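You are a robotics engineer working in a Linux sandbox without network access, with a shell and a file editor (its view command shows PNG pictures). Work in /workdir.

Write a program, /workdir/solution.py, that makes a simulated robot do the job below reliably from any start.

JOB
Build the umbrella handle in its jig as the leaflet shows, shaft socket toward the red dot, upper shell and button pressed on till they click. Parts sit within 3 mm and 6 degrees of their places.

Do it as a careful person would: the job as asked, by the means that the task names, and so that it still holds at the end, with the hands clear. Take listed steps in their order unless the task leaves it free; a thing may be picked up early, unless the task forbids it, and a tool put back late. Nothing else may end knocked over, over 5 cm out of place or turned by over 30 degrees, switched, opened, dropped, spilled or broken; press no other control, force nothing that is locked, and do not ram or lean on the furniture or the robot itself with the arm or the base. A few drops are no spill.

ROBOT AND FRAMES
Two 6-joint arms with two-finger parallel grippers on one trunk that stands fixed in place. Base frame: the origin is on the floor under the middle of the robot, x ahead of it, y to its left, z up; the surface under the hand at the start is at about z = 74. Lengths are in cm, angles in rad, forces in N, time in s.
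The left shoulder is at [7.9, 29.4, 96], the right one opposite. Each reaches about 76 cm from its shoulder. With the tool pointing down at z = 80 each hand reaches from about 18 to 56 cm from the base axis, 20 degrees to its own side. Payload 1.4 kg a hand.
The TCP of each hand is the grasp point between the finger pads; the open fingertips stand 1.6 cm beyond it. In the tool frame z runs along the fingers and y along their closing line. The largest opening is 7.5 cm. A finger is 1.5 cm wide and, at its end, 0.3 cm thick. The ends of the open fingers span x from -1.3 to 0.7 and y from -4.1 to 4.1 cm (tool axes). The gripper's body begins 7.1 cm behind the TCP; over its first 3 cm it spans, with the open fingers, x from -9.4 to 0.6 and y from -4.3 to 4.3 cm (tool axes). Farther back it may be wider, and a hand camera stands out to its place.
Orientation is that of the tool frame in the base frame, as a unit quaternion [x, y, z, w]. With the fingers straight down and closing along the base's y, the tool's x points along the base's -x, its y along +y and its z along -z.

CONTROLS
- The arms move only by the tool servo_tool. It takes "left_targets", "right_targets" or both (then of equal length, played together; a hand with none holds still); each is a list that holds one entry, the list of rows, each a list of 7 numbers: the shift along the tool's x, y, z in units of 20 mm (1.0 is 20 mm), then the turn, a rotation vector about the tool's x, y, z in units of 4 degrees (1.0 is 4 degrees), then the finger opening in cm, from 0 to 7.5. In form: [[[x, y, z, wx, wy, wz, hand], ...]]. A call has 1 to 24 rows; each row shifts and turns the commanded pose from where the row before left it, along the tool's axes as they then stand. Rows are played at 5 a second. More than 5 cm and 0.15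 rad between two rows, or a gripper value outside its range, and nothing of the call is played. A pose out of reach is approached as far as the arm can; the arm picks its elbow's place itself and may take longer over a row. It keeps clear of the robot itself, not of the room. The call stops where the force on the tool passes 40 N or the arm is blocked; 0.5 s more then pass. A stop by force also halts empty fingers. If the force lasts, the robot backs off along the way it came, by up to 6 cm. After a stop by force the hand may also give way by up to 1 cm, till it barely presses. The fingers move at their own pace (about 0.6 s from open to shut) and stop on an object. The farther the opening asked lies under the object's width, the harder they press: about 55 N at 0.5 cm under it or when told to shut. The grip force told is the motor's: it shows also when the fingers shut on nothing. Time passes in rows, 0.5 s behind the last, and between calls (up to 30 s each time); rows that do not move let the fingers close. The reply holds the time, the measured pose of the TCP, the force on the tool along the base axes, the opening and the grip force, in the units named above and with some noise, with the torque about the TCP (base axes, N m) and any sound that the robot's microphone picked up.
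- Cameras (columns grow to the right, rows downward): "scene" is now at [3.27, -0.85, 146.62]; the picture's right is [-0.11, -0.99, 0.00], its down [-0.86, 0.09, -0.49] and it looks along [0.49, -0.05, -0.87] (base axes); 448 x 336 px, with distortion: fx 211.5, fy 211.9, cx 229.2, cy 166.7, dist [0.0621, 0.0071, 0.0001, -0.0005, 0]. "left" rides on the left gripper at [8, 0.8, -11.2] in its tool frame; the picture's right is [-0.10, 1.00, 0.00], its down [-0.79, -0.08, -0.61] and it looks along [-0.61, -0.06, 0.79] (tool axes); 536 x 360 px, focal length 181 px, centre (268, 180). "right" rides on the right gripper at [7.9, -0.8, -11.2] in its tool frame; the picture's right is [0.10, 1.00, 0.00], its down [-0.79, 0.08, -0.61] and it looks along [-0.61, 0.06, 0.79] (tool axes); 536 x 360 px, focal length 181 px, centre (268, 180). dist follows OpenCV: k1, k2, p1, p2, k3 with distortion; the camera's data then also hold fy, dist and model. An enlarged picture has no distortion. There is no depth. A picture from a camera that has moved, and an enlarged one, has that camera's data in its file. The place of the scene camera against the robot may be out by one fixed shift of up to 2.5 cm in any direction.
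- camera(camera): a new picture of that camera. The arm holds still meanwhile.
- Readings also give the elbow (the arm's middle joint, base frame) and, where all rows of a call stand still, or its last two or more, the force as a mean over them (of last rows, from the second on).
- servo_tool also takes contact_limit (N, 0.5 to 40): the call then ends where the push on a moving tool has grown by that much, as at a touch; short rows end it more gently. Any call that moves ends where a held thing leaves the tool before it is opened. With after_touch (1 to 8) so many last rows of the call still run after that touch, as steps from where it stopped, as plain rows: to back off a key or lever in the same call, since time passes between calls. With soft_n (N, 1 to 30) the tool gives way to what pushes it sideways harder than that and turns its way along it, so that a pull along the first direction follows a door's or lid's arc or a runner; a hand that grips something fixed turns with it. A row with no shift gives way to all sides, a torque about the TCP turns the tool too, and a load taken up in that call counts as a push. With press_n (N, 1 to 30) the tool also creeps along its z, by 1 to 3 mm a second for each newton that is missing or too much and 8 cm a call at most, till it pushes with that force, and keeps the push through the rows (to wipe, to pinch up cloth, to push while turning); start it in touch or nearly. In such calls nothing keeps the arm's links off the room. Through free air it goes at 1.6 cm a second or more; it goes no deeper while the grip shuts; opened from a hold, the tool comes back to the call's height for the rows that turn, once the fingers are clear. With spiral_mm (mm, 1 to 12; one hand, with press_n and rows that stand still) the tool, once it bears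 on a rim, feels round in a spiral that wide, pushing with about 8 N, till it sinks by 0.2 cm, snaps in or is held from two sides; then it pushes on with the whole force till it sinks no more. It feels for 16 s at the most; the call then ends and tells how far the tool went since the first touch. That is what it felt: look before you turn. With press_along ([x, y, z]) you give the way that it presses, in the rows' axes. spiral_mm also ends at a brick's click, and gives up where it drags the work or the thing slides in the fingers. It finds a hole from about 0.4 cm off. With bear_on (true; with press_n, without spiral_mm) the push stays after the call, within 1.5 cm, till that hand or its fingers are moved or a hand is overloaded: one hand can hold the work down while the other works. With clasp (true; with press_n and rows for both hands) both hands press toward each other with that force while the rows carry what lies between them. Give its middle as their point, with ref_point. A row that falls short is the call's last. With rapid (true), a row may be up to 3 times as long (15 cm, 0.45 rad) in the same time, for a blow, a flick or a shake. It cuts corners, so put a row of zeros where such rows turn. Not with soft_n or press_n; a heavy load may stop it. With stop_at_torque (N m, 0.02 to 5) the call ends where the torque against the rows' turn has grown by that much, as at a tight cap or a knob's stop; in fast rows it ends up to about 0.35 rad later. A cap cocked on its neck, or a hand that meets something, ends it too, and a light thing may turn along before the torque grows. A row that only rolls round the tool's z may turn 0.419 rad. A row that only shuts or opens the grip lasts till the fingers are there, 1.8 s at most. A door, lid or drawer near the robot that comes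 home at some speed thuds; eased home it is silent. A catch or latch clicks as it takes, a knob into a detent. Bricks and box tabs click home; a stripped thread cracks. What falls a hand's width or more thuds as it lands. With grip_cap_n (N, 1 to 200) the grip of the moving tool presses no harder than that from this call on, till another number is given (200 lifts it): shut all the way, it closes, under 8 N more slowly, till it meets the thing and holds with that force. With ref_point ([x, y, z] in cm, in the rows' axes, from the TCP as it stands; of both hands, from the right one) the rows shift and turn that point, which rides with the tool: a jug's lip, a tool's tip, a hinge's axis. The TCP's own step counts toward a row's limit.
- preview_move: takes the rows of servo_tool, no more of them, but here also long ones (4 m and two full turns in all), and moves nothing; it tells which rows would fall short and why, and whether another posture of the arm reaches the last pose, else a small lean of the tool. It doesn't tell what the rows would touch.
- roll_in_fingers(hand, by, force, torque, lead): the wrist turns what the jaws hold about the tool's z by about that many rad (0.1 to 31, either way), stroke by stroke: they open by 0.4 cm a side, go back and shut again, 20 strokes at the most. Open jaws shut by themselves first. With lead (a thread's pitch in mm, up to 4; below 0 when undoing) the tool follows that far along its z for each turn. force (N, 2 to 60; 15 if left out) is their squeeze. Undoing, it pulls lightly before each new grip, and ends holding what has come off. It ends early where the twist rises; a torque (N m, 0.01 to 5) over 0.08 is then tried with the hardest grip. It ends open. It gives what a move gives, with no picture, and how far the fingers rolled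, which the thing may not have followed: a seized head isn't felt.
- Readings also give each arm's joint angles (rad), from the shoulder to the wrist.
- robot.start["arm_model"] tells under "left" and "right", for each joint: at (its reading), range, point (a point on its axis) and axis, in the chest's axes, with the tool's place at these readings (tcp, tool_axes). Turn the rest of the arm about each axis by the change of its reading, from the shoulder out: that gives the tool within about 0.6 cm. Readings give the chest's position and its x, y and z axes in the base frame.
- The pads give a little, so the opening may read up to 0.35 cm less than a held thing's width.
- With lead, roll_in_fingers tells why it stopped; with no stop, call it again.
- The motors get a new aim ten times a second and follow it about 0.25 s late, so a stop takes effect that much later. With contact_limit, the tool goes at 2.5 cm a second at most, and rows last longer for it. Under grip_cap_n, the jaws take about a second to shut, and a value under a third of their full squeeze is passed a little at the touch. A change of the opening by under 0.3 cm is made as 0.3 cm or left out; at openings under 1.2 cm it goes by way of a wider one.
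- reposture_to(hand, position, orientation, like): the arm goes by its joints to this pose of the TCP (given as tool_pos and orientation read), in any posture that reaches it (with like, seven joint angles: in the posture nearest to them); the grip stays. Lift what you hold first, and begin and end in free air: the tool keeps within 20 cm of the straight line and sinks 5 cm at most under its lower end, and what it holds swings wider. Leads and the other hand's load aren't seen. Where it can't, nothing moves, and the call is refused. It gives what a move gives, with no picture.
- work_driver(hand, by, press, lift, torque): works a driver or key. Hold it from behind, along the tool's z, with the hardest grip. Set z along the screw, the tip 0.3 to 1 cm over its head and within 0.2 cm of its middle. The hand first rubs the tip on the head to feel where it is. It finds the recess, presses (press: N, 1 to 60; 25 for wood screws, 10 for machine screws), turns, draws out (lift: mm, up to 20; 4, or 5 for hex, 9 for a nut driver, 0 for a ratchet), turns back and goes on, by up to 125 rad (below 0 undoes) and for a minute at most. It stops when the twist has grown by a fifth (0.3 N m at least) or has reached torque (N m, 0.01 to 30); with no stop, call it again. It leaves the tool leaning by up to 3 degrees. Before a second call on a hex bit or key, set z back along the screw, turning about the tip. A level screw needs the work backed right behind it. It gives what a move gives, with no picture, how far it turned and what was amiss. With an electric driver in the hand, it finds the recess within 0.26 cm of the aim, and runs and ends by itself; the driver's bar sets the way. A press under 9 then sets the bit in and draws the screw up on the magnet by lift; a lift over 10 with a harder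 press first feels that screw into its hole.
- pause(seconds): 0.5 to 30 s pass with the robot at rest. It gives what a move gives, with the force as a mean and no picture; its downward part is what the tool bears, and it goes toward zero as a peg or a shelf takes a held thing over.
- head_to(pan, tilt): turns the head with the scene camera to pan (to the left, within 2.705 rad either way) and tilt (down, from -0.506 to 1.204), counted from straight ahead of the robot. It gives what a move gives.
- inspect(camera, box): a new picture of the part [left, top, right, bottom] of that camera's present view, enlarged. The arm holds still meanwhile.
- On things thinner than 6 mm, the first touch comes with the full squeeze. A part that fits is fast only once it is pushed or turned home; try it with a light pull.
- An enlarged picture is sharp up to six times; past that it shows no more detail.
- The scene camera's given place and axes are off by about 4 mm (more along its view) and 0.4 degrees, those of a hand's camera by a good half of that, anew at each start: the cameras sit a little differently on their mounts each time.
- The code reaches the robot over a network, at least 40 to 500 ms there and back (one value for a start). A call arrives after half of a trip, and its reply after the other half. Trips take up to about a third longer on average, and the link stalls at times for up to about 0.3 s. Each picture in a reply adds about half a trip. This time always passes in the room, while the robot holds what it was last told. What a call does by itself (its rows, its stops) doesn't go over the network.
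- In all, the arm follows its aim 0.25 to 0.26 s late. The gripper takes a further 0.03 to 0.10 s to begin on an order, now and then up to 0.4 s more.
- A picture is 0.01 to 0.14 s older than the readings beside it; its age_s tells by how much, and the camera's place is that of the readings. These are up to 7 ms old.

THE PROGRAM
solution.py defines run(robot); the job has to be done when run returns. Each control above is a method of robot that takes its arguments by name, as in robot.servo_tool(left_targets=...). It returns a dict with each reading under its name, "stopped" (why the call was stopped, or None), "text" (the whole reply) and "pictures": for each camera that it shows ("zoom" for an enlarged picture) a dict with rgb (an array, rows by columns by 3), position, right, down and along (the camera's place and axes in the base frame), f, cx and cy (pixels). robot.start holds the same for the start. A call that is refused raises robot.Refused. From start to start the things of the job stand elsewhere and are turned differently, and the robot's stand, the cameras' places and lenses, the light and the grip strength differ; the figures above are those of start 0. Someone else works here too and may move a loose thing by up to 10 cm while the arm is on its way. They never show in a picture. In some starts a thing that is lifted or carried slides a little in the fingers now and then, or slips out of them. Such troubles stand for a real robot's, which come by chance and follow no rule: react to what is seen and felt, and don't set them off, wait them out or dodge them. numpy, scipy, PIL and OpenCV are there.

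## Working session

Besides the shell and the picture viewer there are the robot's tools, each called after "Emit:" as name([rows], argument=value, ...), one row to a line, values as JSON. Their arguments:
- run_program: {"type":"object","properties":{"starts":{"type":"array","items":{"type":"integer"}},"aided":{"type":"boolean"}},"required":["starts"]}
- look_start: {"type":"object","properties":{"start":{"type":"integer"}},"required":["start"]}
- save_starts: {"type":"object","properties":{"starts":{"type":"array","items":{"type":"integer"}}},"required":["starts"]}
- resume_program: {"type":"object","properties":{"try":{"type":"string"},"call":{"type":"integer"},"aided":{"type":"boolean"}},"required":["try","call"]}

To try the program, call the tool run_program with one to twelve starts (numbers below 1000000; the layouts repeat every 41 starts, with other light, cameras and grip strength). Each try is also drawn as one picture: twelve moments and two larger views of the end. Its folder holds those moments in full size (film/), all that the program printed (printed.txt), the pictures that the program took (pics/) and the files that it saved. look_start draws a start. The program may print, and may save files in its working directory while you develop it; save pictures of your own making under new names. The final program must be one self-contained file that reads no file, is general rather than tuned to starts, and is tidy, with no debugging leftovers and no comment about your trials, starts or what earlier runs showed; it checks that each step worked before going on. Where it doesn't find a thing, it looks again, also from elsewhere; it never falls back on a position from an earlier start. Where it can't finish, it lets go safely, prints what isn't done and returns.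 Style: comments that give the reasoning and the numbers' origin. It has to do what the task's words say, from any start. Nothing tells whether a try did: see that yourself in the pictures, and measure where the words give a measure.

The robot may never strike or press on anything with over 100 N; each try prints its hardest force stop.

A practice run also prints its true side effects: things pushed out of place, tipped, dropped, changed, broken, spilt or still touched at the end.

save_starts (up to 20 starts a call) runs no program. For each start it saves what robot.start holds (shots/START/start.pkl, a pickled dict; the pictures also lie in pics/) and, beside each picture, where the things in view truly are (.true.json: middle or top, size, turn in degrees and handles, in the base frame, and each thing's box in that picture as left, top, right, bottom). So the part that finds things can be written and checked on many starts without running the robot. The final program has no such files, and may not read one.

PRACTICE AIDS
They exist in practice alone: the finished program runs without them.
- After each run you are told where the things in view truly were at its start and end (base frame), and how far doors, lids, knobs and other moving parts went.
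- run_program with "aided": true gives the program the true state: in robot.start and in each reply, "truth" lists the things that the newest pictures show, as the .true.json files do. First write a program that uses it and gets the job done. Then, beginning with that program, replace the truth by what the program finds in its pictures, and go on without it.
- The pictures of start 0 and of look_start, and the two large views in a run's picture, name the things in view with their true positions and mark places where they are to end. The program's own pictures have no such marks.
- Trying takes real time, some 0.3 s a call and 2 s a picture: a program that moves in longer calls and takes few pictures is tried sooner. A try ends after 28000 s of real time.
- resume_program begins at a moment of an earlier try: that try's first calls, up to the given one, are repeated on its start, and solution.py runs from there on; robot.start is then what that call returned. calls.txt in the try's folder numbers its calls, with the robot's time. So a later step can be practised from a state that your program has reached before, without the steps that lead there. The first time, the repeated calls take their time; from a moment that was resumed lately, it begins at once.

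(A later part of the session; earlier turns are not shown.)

View /workdir/tmp/a.png

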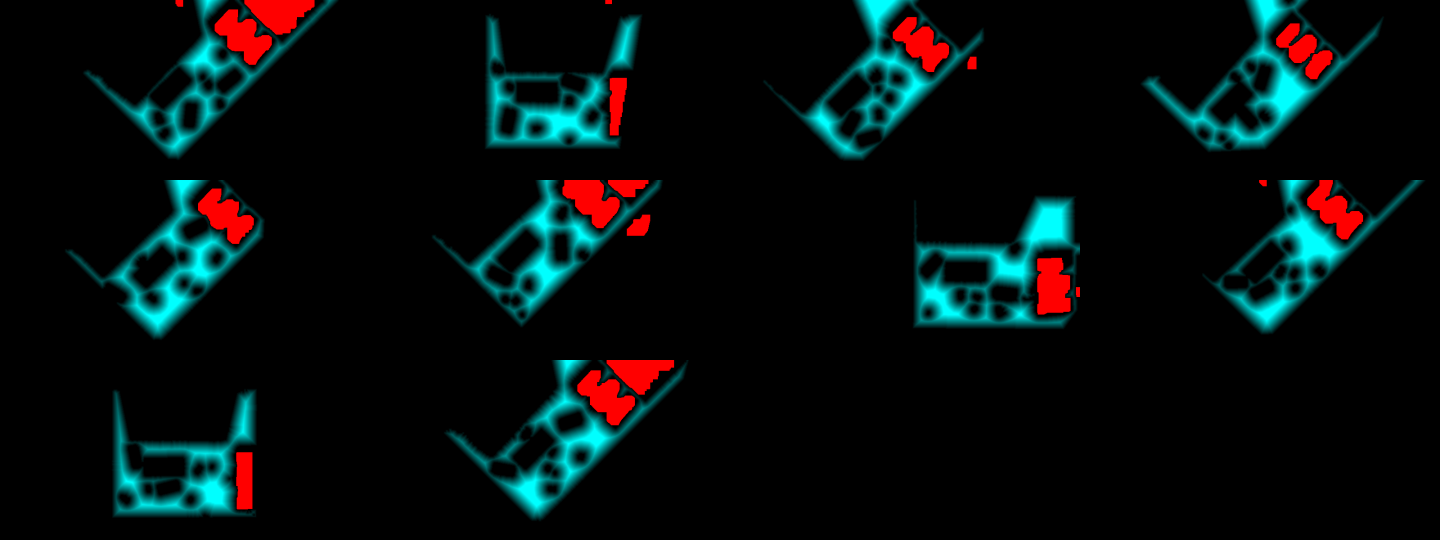

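```bash
cd /workdir; ls; ls dev src runs | head -100; cat build.sh; wc -l src/*
```

```text
build.sh
dev
mont.py
pics
runs
shots
solution.py
src
start0
tmp
dev:
__pycache__
base0.py
explore.py
f1.py
f2.py
f3.py
f4.py
f5.py
f6.py
jig.pkl
k1.py
lib.py
lower.pkl
m1.py
m2.py
m3.py
m4.py
m5.py
m6.py
m7.py
mock.py
obs.pkl
shapes_dev.py
sol.py
t.py
util.py
v1.py
v2.py
v3.py

runs:
003_start0
004_start0
005_start0
006_start0
006_start41
007_start0
007_start19
009_start1
010_start14
010_start17
010_start21
010_start32
010_start37
010_start38
010_start4
010_start6
010_start9

src:
00_header.py
10_geometry.py
20_shapes.py
30_parts.py
35_steps.py
40_vision.py
50_belief.py
60_arms.py
70_room.py
80_job.py
#!/bin/sh
cd /workdir; python - <<'P'
import glob
s='\n'.join(open(f).read().rstrip('\n')+'\n\n' for f in sorted(glob.glob('src/*.py'))).rstrip('\n')+'\n'
compile(s,'solution','exec'); open('dev/sol.py','w').write(s); print(len(s.splitlines()),'lines')
P
    8 src/00_header.py
   69 src/10_geometry.py
  150 src/20_shapes.py
  113 src/30_parts.py
   45 src/35_steps.py
  352 src/40_vision.py
   84 src/50_belief.py
  235 src/60_arms.py
  327 src/70_room.py
  228 src/80_job.py
 1611 total
```

```bash
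cd /workdir; cat src/00* src/10* src/20* src/30* src/35*
```

```text
"""Assembles the umbrella handle in its jig."""

import itertools

import cv2
import numpy as np
from scipy.spatial.transform import Rotation

# ----------------------------------------------------------------------------
# Poses (4 x 4 matrices; cm and rad)
# ----------------------------------------------------------------------------

def unit(v):
    return v / np.maximum(np.linalg.norm(v, axis=-1, keepdims=True), 1e-12)


def skew(v):
    return np.array([[0, -v[2], v[1]], [v[2], 0, -v[0]], [-v[1], v[0], 0.0]])


def rot(vector):
    return cv2.Rodrigues(np.asarray(vector, float))[0]


def rot_vector(matrix):
    return Rotation.from_matrix(matrix).as_rotvec()


def pose(matrix=None, place=(0, 0, 0)):
    out = np.eye(4)
    out[:3, 3] = place
    if matrix is not None:
        out[:3, :3] = matrix
    return out


def shift(x=0.0, y=0.0, z=0.0):
    return pose(None, (x, y, z))


def turn(x=0.0, y=0.0, z=0.0):
    return pose(rot((x, y, z)))


def inverse(t):
    return pose(t[:3, :3].T, -t[:3, :3].T @ t[:3, 3])


def apply(t, points):
    return np.asarray(points) @ t[:3, :3].T + t[:3, 3]


def nudge(six):
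    """The small motion [shift, rotation vector] as a pose."""
    return pose(rot(six[3:]), six[:3])


def between(a, b):
    """The motion from pose a to pose b in a's axes: a @ nudge(result) == b."""
    d = inverse(a) @ b
    return np.r_[d[:3, 3], rot_vector(d[:3, :3])]


def adjoint(t):
    """Carries a small motion from the axes of t into those that t is given in."""
    r = t[:3, :3]
    return np.block([[r, skew(t[:3, 3]) @ r], [np.zeros((3, 3)), r]])


def yaw_of(t):
    return np.arctan2(t[1, 0] - t[0, 1], t[0, 0] + t[1, 1])


def tilt_of(t):
    return np.arccos(np.clip(t[2, 2], -1, 1))


# ----------------------------------------------------------------------------
# Shapes: unions of convex prisms, some with prisms cut out of them
# ----------------------------------------------------------------------------

class Prism:
    """A convex outline drawn out from z0 to z1 in its own frame.

    bevel is the radius of its edges: one for all, or (bottom, top, upright).
    """

    def __init__(self, outline, z0, z1, frame=np.eye(4), bevel=0.0, cuts=()):
        outline = np.asarray(outline, float)
        self.bevel, self.cuts = np.broadcast_to(bevel, 3), cuts
        self.low, self.high = (apply(frame, np.c_[outline, np.full(len(outline), z)])
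                               for z in (z0, z1))
        self.axis = frame[:3, 2]
        self.sides = np.cross(unit(np.roll(self.low, -1, 0) - self.low), self.axis)
        self.sides *= np.sign(self.sides[0] @ (self.low[0] - self.low.mean(0)))
        self.normals = np.vstack([self.sides, self.axis, -self.axis])
        self.offsets = np.sum(self.normals * np.vstack([self.low, self.high[0], self.low[0]]), 1)

    def depth(self, points):
        """Distance outside the nearest face; negative inside."""
        out = (points @ self.normals.T - self.offsets).max(1)
        for cut in self.cuts:
            out = np.maximum(out, -cut.depth(points))
        return out

    def span(self, origin, rays):
        """Where each line origin + t * ray enters and leaves the uncut prism."""
        rate = rays @ self.normals.T
        rate[np.abs(rate) < 1e-9] = 1e-9
        t = (self.offsets - self.normals @ origin) / rate
        return np.where(rate < 0, t, -np.inf).max(1), np.where(rate > 0, t, np.inf).min(1)

    def first_hit(self, origin, rays):
        """The t at which each line first meets material, or infinity."""
        near, far = self.span(origin, rays)
        holes = [cut.span(origin, rays) for cut in self.cuts]
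        for enter, leave in holes * len(holes):
            near = np.where((enter <= near + 1e-6) & (leave > near), leave, near)
        return np.where((near < far - 1e-5) & (far > 0), near, np.inf)

    def edge_rows(self, spacing):
        """Points along all edges, as rows [point, tangent, normal 1, normal 2, bevel]."""
        rows = []
        ring = np.roll(self.low, -1, 0) - self.low
        ends = np.r_[0, np.cumsum(np.linalg.norm(ring, axis=1))]
        count = int(np.ceil(ends[-1] / spacing))
        for along in (np.arange(count) + 0.5) * ends[-1] / count:
            i = np.searchsorted(ends, along) - 1
            for rim, cap, bevel in zip((self.low, self.high), (-self.axis, self.axis), self.bevel):
                point = rim[i] + unit(ring[i]) * (along - ends[i])
                rows.append(np.r_[point, unit(ring[i]), self.sides[i], cap, bevel])
        count = int(np.ceil(np.linalg.norm(self.high[0] - self.low[0]) / spacing))
        for i, (low, high) in enumerate(zip(self.low, self.high)):
            for part in (np.arange(count) + 0.5) / count:
                rows.append(np.r_[low + part * (high - low), self.axis,
                                  self.sides[i - 1], self.sides[i], self.bevel[2]])
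        return rows


def rectangle(x0, x1, y0, y1):
    return [(x0, y0), (x1, y0), (x1, y1), (x0, y1)]


def circle(x, y, radius, corners=32, start=0.0):
    angles = start + np.arange(corners) * 2 * np.pi / corners
    return np.c_[x + radius * np.cos(angles), y + radius * np.sin(angles)]


def rounded(half_x, half_y, radius):
    arcs = []
    for quarter, (sx, sy) in enumerate(((1, 1), (-1, 1), (-1, -1), (1, -1))):
        angles = (quarter + np.linspace(0, 1, 7)) * np.pi / 2
        arcs.append(np.c_[sx * (half_x - radius) + radius * np.cos(angles),
                          sy * (half_y - radius) + radius * np.sin(angles)])
    return np.vstack(arcs)


def box(x0, x1, y0, y1, z0, z1, **more):
    return Prism(rectangle(*sorted((x0, x1)), *sorted((y0, y1))), z0, z1, **more)


class Shape:
    """A rigid body: tells which of its edges a camera sees and what it hides.

    trusted picks, from an array of points, those whose edges are good to measure by.
    """

    def __init__(self, prisms, spacing, trusted=lambda points: True):
        self.prisms = prisms
        self.corners = np.vstack([np.vstack([p.low, p.high]) for p in prisms])
        self.low, self.high = self.corners.min(0), self.corners.max(0)
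        self.middle = (self.low + self.high) / 2
        self.radius = np.linalg.norm(self.corners - self.middle, axis=1).max()
        rows = np.array([row for p in prisms for q in (p, *p.cuts) for row in q.edge_rows(spacing)])
        point, tangent, one, two = (rows[:, i:i + 3] for i in (0, 3, 6, 9))
        # Faces that meet at under 25 degrees are facets of one round surface.
        smooth = np.sum(one * two, 1) > 0.9
        # Of the four quarters round a true edge, one or three hold material;
        # edges that are buried or cut away fail this test.
        into_two, into_one = unit(np.cross(tangent, one)), unit(np.cross(tangent, two))
        into_two *= np.sign(np.sum(into_two * two, 1))[:, None]
        into_one *= np.sign(np.sum(into_one * one, 1))[:, None]
        signs = np.array([(-1, -1), (-1, 1), (1, -1), (1, 1)])
        full = np.array([self.depth(point + 0.01 * (a * into_one + b * into_two)) < 0
                         for a, b in signs]).T
        convex, concave = full.sum(1) == 1, full.sum(1) == 3
        outward = np.where(convex[:, None], -signs[full.argmax(1)], signs[full.argmin(1)])
        on_skin = (self.depth(point - 0.01 * one) < 0) & (self.depth(point + 0.01 * one) > 0)
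        outward[smooth] = 1
        keep = np.where(smooth, on_skin, convex | concave) & trusted(point)
        self.point, self.tangent = point[keep], tangent[keep]
        self.one, self.two = (one * outward[:, :1])[keep], (two * outward[:, 1:])[keep]
        self.smooth, self.concave = smooth[keep], (concave & ~smooth)[keep]
        self.bevel = np.where(convex & ~smooth, rows[:, 12], 0)[keep]

    def depth(self, points):
        return np.min([p.depth(points) for p in self.prisms], 0)

    def first_hit(self, origin, rays):
        return np.min([p.first_hit(origin, rays) for p in self.prisms], 0)

    def edges_from(self, eye):
        """The edge points seen from eye, their tangents, outward normals and kind."""
        sight = unit(eye - self.point)
        facing_one, facing_two = np.sum(self.one * sight, 1), np.sum(self.two * sight, 1)
        contour = ((facing_one > 0) != (facing_two > 0)) & ~self.concave
        crease = (np.minimum(facing_one, facing_two) > 0.15) & ~self.smooth
        take = contour | crease
        sight, contour, tangent = sight[take], contour[take], self.tangent[take]
        one, two, corner = self.one[take], self.two[take], self.point[take]
        middle = unit(one + two)
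        across = unit(np.cross(tangent, sight))
        across *= np.where(np.sum(across * middle, 1) < 0, -1, 1)[:, None]
        # A rounded edge shows where its little cylinder turns away from the eye.
        axis = -(one + two) / (1 + np.sum(one * two, 1))[:, None]
        point = corner + self.bevel[take, None] * (axis + np.where(contour[:, None], across, middle))
        probe = corner + 0.02 * np.where(contour[:, None], across, middle)
        hit = self.first_hit(eye, probe - eye)
        seen = hit > 0.995
        kind = np.where(contour, np.where(np.isinf(hit), OUTLINE, STEP), CREASE)
        return point[seen], tangent[seen], across[seen], kind[seen]


# An outline has the background behind it, a step more of the same body.
OUTLINE, STEP, CREASE = range(3)


# ----------------------------------------------------------------------------
# The things of the job. Sizes are those of the parts themselves, in cm. Each
# has z = 0 at its foot and +x toward the red dot once it is in its place.
# ----------------------------------------------------------------------------

TABLE = 74.0
# Frames that lay a prism's axis along x (outline in y, z) or y (outline in x, z).
ALONG_X = pose(np.array([[0, 0, 1], [1, 0, 0], [0, 1, 0]]))
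ALONG_Y = pose(np.array([[1, 0, 0], [0, 0, 1], [0, 1, 0]]))

# Colours relative to the bare table's, which cancels light and colour cast:
# the middle and spread of log(red / green), log(blue / green), log(brightness).
BARE = (0, 0, 0), (0.02, 0.035, 0.25)
GREY = (-0.05, 0.14, -0.3), (0.035, 0.05, 0.3)
BLUE = (-0.5, 0.7, -0.8), (0.22, 0.2, 0.6)
CREAM = (0.015, -0.12, -0.15), (0.03, 0.05, 0.4)
BLACK = (-0.03, 0.08, -1.3), (0.08, 0.15, 0.3)
YELLOW = (0.16, -0.95, -0.3), (0.08, 0.35, 0.4)
STEEL = (-0.035, 0.12, -0.35), (0.03, 0.05, 0.45)
WHITE = (-0.03, 0.12, 0.1), (0.03, 0.045, 0.3)
PAPER = (-0.025, 0.1, 0.2), (0.03, 0.04, 0.25)
RED = (0.9, 0.0, -0.65), (0.3, 0.12, 0.4)


class Part(Shape):
    """A shape with a name and colour; turns says how often it repeats about z (0: round)."""

    def __init__(self, name, colour, prisms, spacing, turns=1, **more):
        super().__init__(prisms, spacing, **more)
        self.name, self.colour, self.turns = name, colour, turns


def tube(x, outer, inner, z0, z1, **more):
    return Prism(circle(x, 0, outer), z0, z1, cuts=[Prism(circle(x, 0, inner), z0, z1)], **more)


def mirrored(x0, x1, y0, y1, z0, z1):
    return [box(x0, x1, side * y0, side * y1, z0, z1, bevel=0.04) for side in (1, -1)]


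# The jig's z = 0 is the top of its plate. Its polished sides mirror the table,
# so only the edges from there up can be seen.
JIG_PLATE = 1.0
RED_DOT = (7.05, 1.25, 0.0)
JIG = Part('jig', GREY, [
    box(-8.5, 8.5, -3.52, 3.52, -0.03, 0),
    box(4.7, 5.38, -1.18, 1.18, -0.02, 0.55, bevel=0.06),
    box(-6.8, -4.7, -1.2, 1.2, -0.02, 0.2, bevel=0.06),
    Prism(circle(*RED_DOT[:2], 0.5), -0.02, 0.025),
    Prism(circle(-7.33, 2.5, 0.54, 6, np.pi / 6), -0.02, 0.25),
    Prism(circle(7.33, -2.5, 0.54, 6, np.pi / 6), -0.02, 0.25),
    *mirrored(2.46, 3.58, 1.98, 2.58, -0.02, 0.65),
    *mirrored(-3.58, -2.46, 1.98, 2.58, -0.02, 0.65)], 0.2)

LOWER = Part('lower shell', BLUE, [
    Prism(rounded(4.6, 1.9, 0.7), 0, 1.2, bevel=(0.2, 0, 0), cuts=[
        Prism(rounded(4.38, 1.68, 0.55), 0.2, 1.2),
        box(-4.6, -4.38, -0.46, 0.46, 0.2, 1.2),
        box(4.38, 4.6, -0.76, 0.76, 0.56, 1.2)]),
    Prism(circle(-0.3, 0, 0.3, 24), 0.1, 2.33),
    box(-3.35, -3.11, -1.7, 1.7, 0.1, 0.97, bevel=0.04),
    box(-1.81, -1.57, -1.7, 1.7, 0.1, 0.97, bevel=0.04),
    *mirrored(-3.11, -1.81, 0.96, 1.16, 0.1, 0.97),
    *mirrored(-0.88, 0.28, 0.76, 0.96, 0.1, 1.58),
    *mirrored(1.67, 1.92, 0.8, 1.7, 0.1, 0.97),
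    *mirrored(1.92, 4.2, 1.06, 1.26, 0.1, 0.97)], 0.15)

SOCKET = Part('shaft socket', CREAM, [
    box(-1.7, -1.3, -1, 1, 0, 2, bevel=0.04),
    box(0.07, 0.47, -1, 1, 0, 2, bevel=0.04),
    Prism(circle(0, 1, 0.7), -1.6, 1.7, ALONG_X,
          cuts=[Prism(circle(0, 1, 0.53), 0.5, 1.7, ALONG_X)])], 0.1)

EYE = Part('strap eye', BLACK, [
    box(0.8, 1.6, -0.9, 0.9, 0, 1, bevel=0.04),
    box(-0.2, 0.9, -0.4, 0.4, 0, 0.97, bevel=0.04),
    tube(-0.7, 0.9, 0.45, 0, 0.97)], 0.1)

BLOCK = Part('lock block', YELLOW, [box(-0.6, 0.6, -0.9, 0.9, 0, 1.7, bevel=0.1)], 0.08, turns=2)

# The coil is taken as the tube that it winds round.
SPRING = Part('spring', STEEL, [tube(0, 0.5, 0.4, 0, 0.9, bevel=0.04)], 0.06, turns=0)

CATCH = Part('catch', WHITE, [
    box(-1.3, 0.3, -0.7, 0.7, 0, 1, bevel=0.04, cuts=[Prism(circle(-0.5, 0, 0.35, 24), 0, 1)]),
    Prism([(0.2, -0.53), (1.3, -0.2), (1.3, 0.2), (0.2, 0.53)], 0, 0.97, bevel=0.04)], 0.08)

UPPER = Part('upper shell', BLUE, [
    Prism(rounded(4.6, 1.9, 0.68), 0, 1.5, bevel=(0, 0.3, 0), cuts=[
        Prism(rounded(4.38, 1.68, 0.5), 0, 1.3),
        box(4.38, 4.6, -0.76, 0.76, 0, 0.75)]),
    tube(-0.3, 1.22, 0.945, 1.4, 1.97)], 0.15)

BUTTON = Part('button', RED, [Prism(circle(0, 0, 0.9), 0, 1.18, bevel=(0.05, 0.1, 0))], 0.08, turns=0)

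# The leaflet is an A3 sheet on a stand; its frame is the middle of its lower edge.
LEAFLET = Part('leaflet', PAPER, [Prism([(0, 0), (19.3, 0), (15.2, 26.3)], -21.2, 21.2, ALONG_X)], 0.5,
               trusted=lambda p: p[:, 1] < 0.58 * p[:, 2] + 0.1)


def finger(side):
    """One finger in tool axes, moved so that its pad lies in y = 0."""
    flip = np.diag([1, side, 1, 1.0])
    back = Prism([(-0.5, 1.6), (-2.62, -1), (-4.8, -3), (-9.4, -6), (-9.4, 1.6)], 0, 3.1, flip @ ALONG_Y)
    blade = [(0, 1.6), (0.283, 1.6), (0.763, -1.09), (0.763, -6.5), (0, -6.5)]
    root = [(0, -1.09), (0.763, -1.09), (3.025, -6.5), (0, -6.5)]
    prisms = [Prism(outline, -9.4, 0.6, flip @ ALONG_X, cuts=[back]) for outline in (blade, root)]
    # Only the tip and the straight front are modelled closely enough to measure by.
    return Shape(prisms, 0.08, lambda p: (p[:, 2] > -1) | ((p[:, 2] > -2.6) & (p[:, 0] > 0)))


FINGERS = {side: finger(side) for side in (1, -1)}

class Grip:
    """A way to take a part: the jaws close round (x, 0), across it or end to end.

    tips is the fingertips' height over the part's foot. lift is how far over
    its seat the part is let go, so that the fingers stay clear of the shell.
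    """

    def __init__(self, x, width, tips, lift, end_to_end=False):
        self.x, self.width, self.tips, self.lift = x, width, tips, lift
        self.yaw = np.pi / 2 * end_to_end

    def hand(self, yaw, pitch):
        """The hand's pose in the part's frame; pitch leans the hand toward its camera."""
        lean = turn(y=-pitch) @ np.diag([-1, 1, -1, 1.0])
        pad = apply(lean, PAD)
        lowest = pad[:, 2].min()
        middle = pad[pad[:, 2] < lowest + 0.5, 0].mean()
        return shift(self.x) @ turn(z=self.yaw + yaw) @ shift(-middle, 0, self.tips - lowest) @ lean


# Points on the end of a pad in tool axes: 1.05 cm wide at the tip, the back at 45 degrees.
PAD = np.array([(x, 0, z) for z in np.arange(1.6, 0, -0.05) for x in np.arange(0.6, z - 2.06, -0.05)])


class Step:
    """One step of the leaflet: part goes onto base at seat.

    entry is the height over the seat at which it first may touch something.
    """

    def __init__(self, part, base, seat, entry, grips, clicks=False):
        self.part, self.base, self.seat = part, base, shift(*seat)
        self.entry, self.grips, self.clicks = entry, grips, clicks


STEPS = [
    Step(LOWER, JIG, (0, 0, 0), 0.7, [Grip(0, 3.8, 0.35, 0)]),
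    Step(SOCKET, LOWER, (3.68, 0, 0.2), 0.8, [Grip(0, 3.4, 1.0, 0.1, True), Grip(0.27, 2, 1.0, 0.2)]),
    Step(EYE, LOWER, (-5.07, 0, 0.2), 1.0, [Grip(-0.85, 1.8, 0.3, 0)]),
    Step(BLOCK, LOWER, (-2.46, 0, 0.2), 0.8, [Grip(0, 1.8, 0.85, 0.25), Grip(0, 1.2, 0.85, 0.25, True)]),
    Step(SPRING, LOWER, (-0.3, 0, 0.2), 2.2, [Grip(0, 1.1, 0.25, 1.35)]),
    Step(CATCH, LOWER, (0.2, 0, 1.1), 1.3, [Grip(-0.5, 1.4, 0.35, 0.3)]),
    Step(UPPER, LOWER, (0, 0, 1.2), 1.2, [Grip(0, 3.8, 0.35, 0)], clicks=True),
    Step(BUTTON, UPPER, (-0.3, 0, 1.1), 0.9, [Grip(0, 1.8, 0.6, 0.4)], clicks=True)]
```

```bash
cd /workdir; cat src/40* src/50*
```

```text
# ----------------------------------------------------------------------------
# Vision: finds a shape by its edges and colour, and fits its pose to the edges
# ----------------------------------------------------------------------------

# Brightness and two colour differences; colour counts double, as shadows have none.
CHANNELS = np.float32([[1 / 3, 1 / 3, 1 / 3], [1.41, 0, -1.41], [0.82, -1.63, 0.82]])

# Added to all pixel values, so that the grain in black does not pass for colour.
DARK = 4.0


def sample(image, pixels):
    pixels = np.float32(pixels)
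    shape = pixels.shape[:-1] + image.shape[2:]
    pixels = pixels.reshape(len(pixels), -1, 2)
    return cv2.remap(image, pixels, None, cv2.INTER_LINEAR,
                     borderMode=cv2.BORDER_REPLICATE).reshape(shape)


def blur(image, sigma):
    return cv2.GaussianBlur(image, (0, 0), sigma)


class Picture:
    """A picture without distortion, its colours divided by the bare table's."""

    def __init__(self, colours, f, centre):
        self.colours, self.f, self.centre = np.float32(colours), f, np.asarray(centre, float)
        self.size = np.array(colours.shape[1::-1])
        self.smooth = blur(self.colours, 0.7)
        self.tone = self.smooth @ CHANNELS.T
        self.cache = {}

    def project(self, points):
        # centre counts from the picture's corner, pixel numbers from a pixel's middle.
        return self.f * points[..., :2] / np.maximum(points[..., 2:], 0.1) + self.centre - 0.5

    def rays(self, pixels):
        flat = (np.asarray(pixels) + 0.5 - self.centre) / self.f
        return np.concatenate([flat, np.ones_like(flat[..., :1])], -1)

    def holds(self, pixels, margin=3):
        return np.all((pixels > margin) & (pixels < self.size - 1 - margin), -1)

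    def shrunk(self, scale):
        """The picture made smaller by about this factor, in steps of root two."""
        step = int(round(-2 * np.log2(scale)))
        if step <= 0:
            return self
        if step not in self.cache:
            scale = 2 ** (-step / 2)
            small = cv2.resize(self.colours, None, fx=scale, fy=scale, interpolation=cv2.INTER_AREA)
            self.cache[step] = Picture(small, self.f * scale, self.centre * scale)
        return self.cache[step]

    def likeness(self, colour):
        """For each pixel, from 0 to 1, how well it has this colour."""
        if colour not in self.cache:
            red, green, blue = np.moveaxis(np.log(self.smooth), 2, 0)
            found = np.dstack([red - green, blue - green, np.log(self.tone[..., 0])])
            off = np.sum(((found - np.float32(colour[0])) / np.float32(colour[1])) ** 2, 2)
            self.cache[colour] = 1 / (1 + (off / 4) ** 2)
        return self.cache[colour]

    def colourful(self):
        """1 where the colour is much stronger than any on the table, floor or paper."""
        return np.float32(np.linalg.norm(self.tone[..., 1:], axis=2) > 0.5 * self.tone[..., 0])

    def grain(self):
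        """Edges as vectors at twice their normal's angle, of length 1 where they are plain."""
        if 'grain' not in self.cache:
            dx, dy = (cv2.Sobel(self.tone, -1, *order) / 8 for order in ((1, 0), (0, 1)))
            xx, xy, yy = (np.sum(a * b, 2) for a, b in ((dx, dx), (dx, dy), (dy, dy)))
            # A step of 2.5 % of the table's brightness a pixel counts half, less in the dark.
            full = xx + yy + 0.025 ** 2 * self.tone[..., 0]
            self.cache['grain'] = blur(np.dstack([(xx - yy) / full, 2 * xy / full]), 0.7)
        return self.cache['grain']


class Edges:
    """The edge points of a shape at a pose (in camera axes) that show in a picture.

    others lists (shape, pose) of what may stand in front of it.
    """

    def __init__(self, picture, shape, where, others=()):
        points, tangents, outward, kinds = shape.edges_from(inverse(where)[:3, 3])
        pixels = picture.project(apply(where, points))
        along = unit(picture.project(apply(where, points + 0.01 * tangents)) - pixels)
        normals = along[:, ::-1] * (1, -1)
        out = picture.project(apply(where, points + 0.01 * outward)) - pixels
        normals *= np.where(np.sum(normals * out, 1) < 0, -1, 1)[:, None]
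        depth = apply(where, points)[:, 2]
        keep = picture.holds(pixels) & (depth > 1)
        # Edges that something in front covers or nearly touches would mislead.
        for other, other_where in others:
            back = inverse(other_where)
            for aside in (-2.5, 2.5):
                rays = picture.rays(pixels + aside * normals) * depth[:, None]
                keep &= other.first_hit(back[:3, 3], rays @ back[:3, :3].T) > 0.998
        self.points, self.pixels, self.normals = points[keep], pixels[keep], normals[keep]
        self.outline = kinds[keep] == OUTLINE
        # Creases show only by shading, so they count less.
        self.weights = np.where(kinds[keep] == CREASE, 0.4, 1.0)
        self.count, self.share = len(self.points), np.mean(keep) if len(keep) else 0.0


def image_motion(picture, where, points):
    """How each point's pixel moves with a small motion of the shape: n x 2 x 6."""
    seen = apply(where, points)
    by_shift = np.zeros((len(points), 2, 3))
    by_shift[:, 0, 0] = by_shift[:, 1, 1] = 1
    by_shift[:, :, 2] = -seen[:, :2] / seen[:, 2:]
    by_shift = picture.f / seen[:, 2, None, None] * by_shift @ where[:3, :3]
    return np.concatenate([by_shift, np.cross(points[:, None], by_shift)], 2)


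def coarse_view(picture, shape, where):
    """The picture at a size where the shape is 20 to 60 pixels in radius, by its own size."""
    return picture.shrunk(20 * shape.radius ** 0.5 * where[2, 3] / (picture.f * shape.radius))


def slide(picture, part, where, reach, others=(), on_table=False):
    """Slides the part's edges over the picture by up to reach cm: the best score and pose.

    The score adds how well edges run along the part's and how the colour
    changes across its outline, each from 0 to 1.
    """
    edges = Edges(picture, part, where, others)
    if edges.count < 15 or not edges.outline.any():
        return -1.0, where
    low = np.floor(edges.pixels.min(0)).astype(int) - 3
    high = np.ceil(edges.pixels.max(0)).astype(int) + 4
    kernel = np.zeros((*(high - low)[::-1], 4), np.float32)

    def mark(pixels, channel, values):
        np.add.at(kernel[..., channel], tuple((np.round(pixels).astype(int) - low).T[::-1]), values)

    nx, ny = edges.normals.T
    weights = edges.weights / edges.weights.sum()
    mark(edges.pixels, 0, weights * (nx * nx - ny * ny))
    mark(edges.pixels, 1, weights * 2 * nx * ny)
    rim, out = edges.pixels[edges.outline], edges.normals[edges.outline]
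    mark(rim - 1.5 * out, 2, 0.6 / len(rim))
    mark(rim + 2.0 * out, 2, -0.3 / len(rim))
    mark(rim + 3.0 * out, 3, 0.4 * on_table / len(rim))
    layers = [*np.moveaxis(picture.grain(), 2, 0), picture.likeness(part.colour), picture.likeness(BARE)]
    room = int(np.ceil(reach * picture.f / where[2, 3]))
    start, end = np.maximum(low - room, 0), np.minimum(high + room, picture.size)
    area = np.dstack([layer[start[1]:end[1], start[0]:end[0]] for layer in layers])
    area = np.pad(area, [*zip((start - low + room)[::-1], (high + room - end)[::-1]), (0, 0)])
    scores = cv2.matchTemplate(area, kernel, cv2.TM_CCORR)
    # A slight pull toward the expected place settles ties.
    steps = np.arange(-room, room + 1)
    scores -= 0.05 * (steps[:, None] ** 2 + steps ** 2) / room ** 2
    row, column = np.unravel_index(scores.argmax(), scores.shape)
    middle = apply(where, part.middle)
    moved = picture.rays(picture.project(middle) + (steps[column], steps[row]))
    return scores[row, column], pose(rot(np.cross(unit(middle), unit(moved)))) @ where


def find_edges(picture, edges, reach, colour=None):
    """Looks across each edge point for the likeliest edge: its offset in pixels and strength."""
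    steps = np.arange(-reach - 2, reach + 2.01, 0.5)
    lines = edges.pixels[:, None] + steps[:, None] * edges.normals[:, None]
    along = edges.normals[:, None, ::-1] * (1.5, -1.5)
    tone = sum(sample(picture.tone, lines + side * along) for side in (-1, 0, 1)) / 3
    slope = np.linalg.norm(tone[:, 3:] - tone[:, :-3], axis=2) / 1.5
    strength = (slope / np.sqrt(tone[:, 3:, 0] + tone[:, :-3, 0]) * 1.4)[:, 1:-1]
    places = (steps[3:] + steps[:-3])[1:-1] / 2
    peaks = (slope[:, 1:-1] >= slope[:, :-2]) & (slope[:, 1:-1] > slope[:, 2:])
    merit = peaks * np.sqrt(strength) * np.exp(-0.5 * (places / (0.7 * reach)) ** 2)
    if colour:
        like = sample(picture.likeness(colour), lines)
        merit *= 0.4 + edges.outline[:, None] * np.maximum(like[:, :-5] - like[:, 5:], 0)
    each, best = np.arange(len(merit)), merit.argmax(1)
    before, at, after = (slope[each, best + i] for i in range(3))
    offset = places[best] + 0.25 * (before - after) / np.minimum(before - 2 * at + after, -1e-9)
    return np.clip(offset, -reach - 1, reach + 1), strength[each, best] * peaks[each, best]


class Fit:
    """The pose that best agrees with the edges in some pictures and with what was expected.

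    views lists (picture, shape, its pose in the fitted frame, others in front).
    pose and covariance are the result; support is the share of the edges that
    were found where they should be, and colour how much of the rim has the part's.
    """

    def __init__(self, views, start, expected, covariance, reaches):
        self.pose, self.covariance = start, covariance
        self.support = self.colour = self.share = 0.0
        belief = np.linalg.inv(covariance)
        for reach in reaches:
            found = [self.measure(*view, reach) for view in views]
            if min(edges.count for edges, _, _ in found) < 15:
                self.support = 0.0
                return
            for width in np.maximum(0.7 * reach * 0.7 ** np.arange(4), 0.8):
                rows = [self.compare(view[0], view[2], *more) for view, more in zip(views, found)]
                motion, miss, weights, clear = (np.concatenate(column) for column in zip(*rows))
                # Neighbouring edge points share their errors: a view counts as
                # about 15 separate points, each good to half a pixel at best.
                trust = weights * clear / (1 + (miss / width) ** 2) ** 2
                trust *= 15 * len(views) / weights.sum() / (0.6 * width) ** 2
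                normal = motion.T @ (motion * trust[:, None]) + belief
                pull = motion.T @ (trust * miss) + belief @ between(self.pose, expected)
                self.pose = self.pose @ nudge(np.linalg.solve(normal, pull))
        self.covariance = np.linalg.inv(normal)
        self.support = np.average(clear * (np.abs(miss) < 1.3), weights=weights)
        picture, shape, edges = *views[0][:2], found[0][0]
        self.share = edges.share
        if isinstance(shape, Part) and edges.outline.any():
            inside = (edges.pixels - 2 * edges.normals)[edges.outline]
            self.colour = sample(picture.likeness(shape.colour), inside).mean()

    def measure(self, picture, shape, offset, others, reach):
        edges = Edges(picture, shape, self.pose @ offset, others)
        if edges.count == 0:
            return edges, None, None
        shifts, strength = find_edges(picture, edges, reach, getattr(shape, 'colour', None))
        # Grain makes slopes of up to about 0.8 % of the table's brightness a pixel.
        clear = np.clip((strength - 0.008) / 0.012, 0, 1)
        return edges, edges.pixels + shifts[:, None] * edges.normals, clear

    def compare(self, picture, offset, edges, targets, clear):
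        points = apply(offset, edges.points)
        motion = np.einsum('ni,nij->nj', edges.normals, image_motion(picture, self.pose, points))
        miss = np.sum((targets - picture.project(apply(self.pose, points))) * edges.normals, 1)
        return motion, miss, edges.weights, clear


def fit_part(picture, part, start, expected, covariance, others=()):
    """Fits from a start that slide gave, whose pixels may be larger than the picture's."""
    coarse = picture.f / coarse_view(picture, part, start).f
    reaches = [r for r in (12, 8, 5) if r < 3.5 * coarse] + [3, 2, 2]
    return Fit([(picture, part, np.eye(4), others)], start, expected, covariance, reaches)


def search_near(picture, part, expected, covariance, others=()):
    """Searches what the covariance allows, up to three standard deviations, and fits."""
    small = coarse_view(picture, part, expected)
    root = np.linalg.cholesky(covariance)
    motion = image_motion(small, expected, part.corners) @ root
    drift = motion.mean(0)
    # The two ways in which the outline may change most, other than by sliding.
    _, sizes, ways = np.linalg.svd((motion - drift).reshape(-1, 6) / len(motion) ** 0.5, False)
    counts = np.minimum(4, (2.5 * sizes[:2] / 1.5).astype(int))
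    grids = [np.arange(-count, count + 1) * 2.5 / (count + 0.5) for count in counts]
    reach = (3 * np.linalg.norm(drift, 2) + 2) * expected[2, 3] / small.f
    tries = []
    for steps in itertools.product(*grids):
        score, where = slide(small, part, expected @ nudge(root @ (steps @ ways[:2])), reach, others)
        tries.append((score - 0.01 * np.dot(steps, steps), where))
    tries.sort(key=lambda entry: -entry[0])
    fits = [fit_part(picture, part, where, expected, covariance, others) for _, where in tries[:2]]
    return max(fits, key=lambda fit: fit.support)


def commonest_colour(rgb):
    """The colour round which most of these pixels cluster."""
    logs = np.log(np.reshape(rgb, (-1, 3)) + DARK)
    logs = np.c_[logs[:, 0] - logs[:, 1], logs[:, 2] - logs[:, 1], logs[:, 1]]
    middle = np.median(logs, 0)
    for width in np.repeat([0.08, 0.04, 0.025], 4):
        weights = np.exp(-0.5 * np.sum(((logs - middle) / (width, width, 0.25)) ** 2, 1))
        middle = np.average(logs, 0, weights + 1e-12)
    return np.exp(middle[2] + np.array([middle[0], 0, middle[1]]))


def stitch(tiles):
    """Joins enlargements from one camera place into one picture: rgb, f and centre."""
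    f = max(tile['f'] for tile in tiles)
    corners = [f * (np.array(corner) - (tile['cx'], tile['cy'])) / tile['f']
               for tile in tiles for corner in ((0, 0), tile['rgb'].shape[1::-1])]
    centre, size = -np.min(corners, 0), np.ptp(corners, axis=0).astype(int)
    total = np.full((*size[::-1], 4), 1e-6, np.float32)
    for tile in tiles:
        # Exposure differs from tile to tile, so they fade into each other.
        weight = np.outer(*(np.bartlett(n + 2)[1:-1] for n in tile['rgb'].shape[:2]))[..., None]
        scale = f / tile['f']
        offset = centre - 0.5 + scale * (0.5 - np.array([tile['cx'], tile['cy']]))
        total += cv2.warpAffine(np.float32(np.dstack([tile['rgb'] * weight, weight])),
                                np.c_[scale * np.eye(2), offset], tuple(size))
    return total[..., :3] / total[..., 3:], f, centre


class TableView:
    """A picture laid out on a grid over the table; camera is its pose in the base frame."""

    CELL = 0.2
    GRID = np.dstack(np.meshgrid(np.arange(10, 90, CELL), np.arange(-80, 80, CELL), indexing='ij'))

    def __init__(self, picture, camera, level):
        self.picture, self.camera, self.level = picture, camera, level
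        self.bare = self.lay_out(picture.likeness(BARE), 0)

    @classmethod
    def lookup(cls, chart, points):
        cells = np.round((points[:, :2] - cls.GRID[0, 0]) / cls.CELL).astype(int)
        return chart[tuple(np.clip(cells, 0, np.array(chart.shape) - 1).T)]

    def lay_out(self, image, height):
        """What the image shows over each cell at this height above the table."""
        points = np.dstack([self.GRID, np.full(self.GRID.shape[:2], self.level + height)])
        pixels = self.picture.project(apply(inverse(self.camera), points))
        return sample(image, pixels) * self.picture.holds(pixels)

    @classmethod
    def distance_to(cls, shape, where):
        """For each cell, how far it is from the ground that a shape covers."""
        cells = np.int32((apply(where, shape.corners)[:, 1::-1] - cls.GRID[0, 0, ::-1]) / cls.CELL)
        outside = cv2.fillConvexPoly(np.ones(cls.GRID.shape[:2], np.uint8), cv2.convexHull(cells), 0)
        return cv2.distanceTransform(outside, cv2.DIST_L2, 5) * cls.CELL

    def blobs(self, part, allowed, count=5):
        """Places where a patch of the part's colour and size has bare table round it."""
        like = self.lay_out(self.picture.likeness(part.colour), part.high[2] * 0.6)
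        size = part.radius / self.CELL
        merit = (blur(like, 0.4 * size) - blur(like, size)) * blur(self.bare, size + 4) * allowed
        places = []
        while len(places) < count and merit.max() > 0.005:
            places.append(self.GRID[np.unravel_index(merit.argmax(), merit.shape)])
            merit[np.linalg.norm(self.GRID - places[-1], axis=2) < 0.7 * part.radius + 0.5] = 0
        return places

    def search(self, part, rests, allowed, others=()):
        """The best match of the part in one of its resting poses: score, pose and which rest."""
        back = inverse(self.camera)
        tries = []
        for place, rest in itertools.product(self.blobs(part, allowed), rests):
            small = coarse_view(self.picture, part, back @ shift(*place, self.level))
            turns = part.turns if rest[2, 2] > 0.9 else 1
            # Turned in steps that move the rim by about 4 pixels of the coarse view.
            count = int(28 * part.radius ** 0.5 / turns) if turns else 1
            for yaw in np.arange(count) * 2 * np.pi / count / max(turns, 1):
                guess = back @ shift(*place, self.level) @ turn(z=yaw) @ rest
                tries.append((*slide(small, part, guess, 0.4 + 0.3 * part.radius, others, True), rest))
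        best = 0.0, None, None
        for _, where, rest in sorted(tries, key=lambda entry: -entry[0])[:4]:
            # It lies flat, but the camera's distance from it may be out by 3 %.
            sight = np.r_[unit(inverse(where)[:3, 3]), 0, 0, 0] * 0.03 * where[2, 3]
            upright = np.r_[0, 0, 0, (self.camera @ where)[2, :3]] * 0.2
            covariance = (np.diag([0.3, 0.3, 0.3, 0.02, 0.02, 0.02]) ** 2
                          + np.outer(sight, sight) + np.outer(upright, upright))
            fit = fit_part(self.picture, part, where, where, covariance, others)
            small = coarse_view(self.picture, part, where)
            score = slide(small, part, fit.pose, 0.05, others, True)[0] * fit.support
            if score > best[0]:
                best = score, self.camera @ fit.pose, rest
        return best

# ----------------------------------------------------------------------------
# Belief: one Kalman filter over the arms' errors, the cameras and all things
# ----------------------------------------------------------------------------

class Belief:
    """Holds the joint covariance of its members' errors."""

    def __init__(self):
        self.members, self.covariance = [], np.zeros((0, 0))

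    def enrol(self, member, spread):
        old = len(self.covariance)
        self.members.append(member)
        self.covariance = np.pad(self.covariance, (0, len(spread)))
        self.loosen(slice(old, old + len(spread)), spread)
        return slice(old, old + len(spread))

    def loosen(self, slot, spread, keep=1.0):
        """Keeps a share of the errors in a slot, and adds new ones."""
        self.covariance[slot] *= keep
        self.covariance[:, slot] *= keep
        self.covariance[slot, slot] += np.diag(np.square(spread))

    def relate(self, base, frame):
        """The pose of frame in base, and how it changes with all errors."""
        (base_pose, base_slope), (frame_pose, frame_slope) = base.locate(), frame.locate()
        where = inverse(base_pose) @ frame_pose
        return where, frame_slope - adjoint(inverse(where)) @ base_slope

    def expect(self, base, frame):
        """The pose of frame in base, with its covariance."""
        where, slope = self.relate(base, frame)
        return where, slope @ self.covariance @ slope.T + 1e-7 * np.eye(6)

    def accept(self, base, frame, fit):
        """Takes over a fit that began from expect(base, frame)."""
        prior = self.expect(base, frame)[1]
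        gain = self.covariance @ self.relate(base, frame)[1].T @ np.linalg.inv(prior)
        self.covariance -= gain @ (prior - fit.covariance) @ gain.T
        self.covariance = (self.covariance + self.covariance.T) / 2
        # Repeated, because a first correction may be too large to be linear.
        for _ in range(3):
            step = gain @ between(self.relate(base, frame)[0], fit.pose)
            for member in self.members:
                member.correct(step[member.slot])


class Frame:
    """Something that keeps an uncertain pose in a parent frame (None: the robot's base)."""

    def __init__(self, belief, parent=None, local=np.eye(4), spread=np.zeros(6)):
        self.belief, self.parent, self.local = belief, parent, local
        self.slot = belief.enrol(self, spread)

    def locate(self):
        where, slope = np.eye(4), np.zeros((6, len(self.belief.covariance)))
        if self.parent:
            where, slope = self.parent.locate()
        slope = adjoint(inverse(self.local)) @ slope
        slope[:, self.slot] += np.eye(6)
        return where @ self.local, slope

    @property
    def pose(self):
        return self.parent.pose @ self.local if self.parent else self.local

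    def correct(self, step):
        self.local = self.local @ nudge(step)

    def loosen(self, spread):
        self.belief.loosen(self.slot, spread)

    def restart(self, parent, local, spread):
        """Forgets what was known of it."""
        self.parent, self.local = parent, local
        self.belief.loosen(self.slot, spread, keep=0.0)

    def hand_over(self, parent):
        """Moves with a new parent from now on, from where it is."""
        self.local, slope = self.belief.relate(parent, self)
        change = np.eye(slope.shape[1])
        change[self.slot] = slope
        self.parent, self.belief.covariance = parent, change @ self.belief.covariance @ change.T
```

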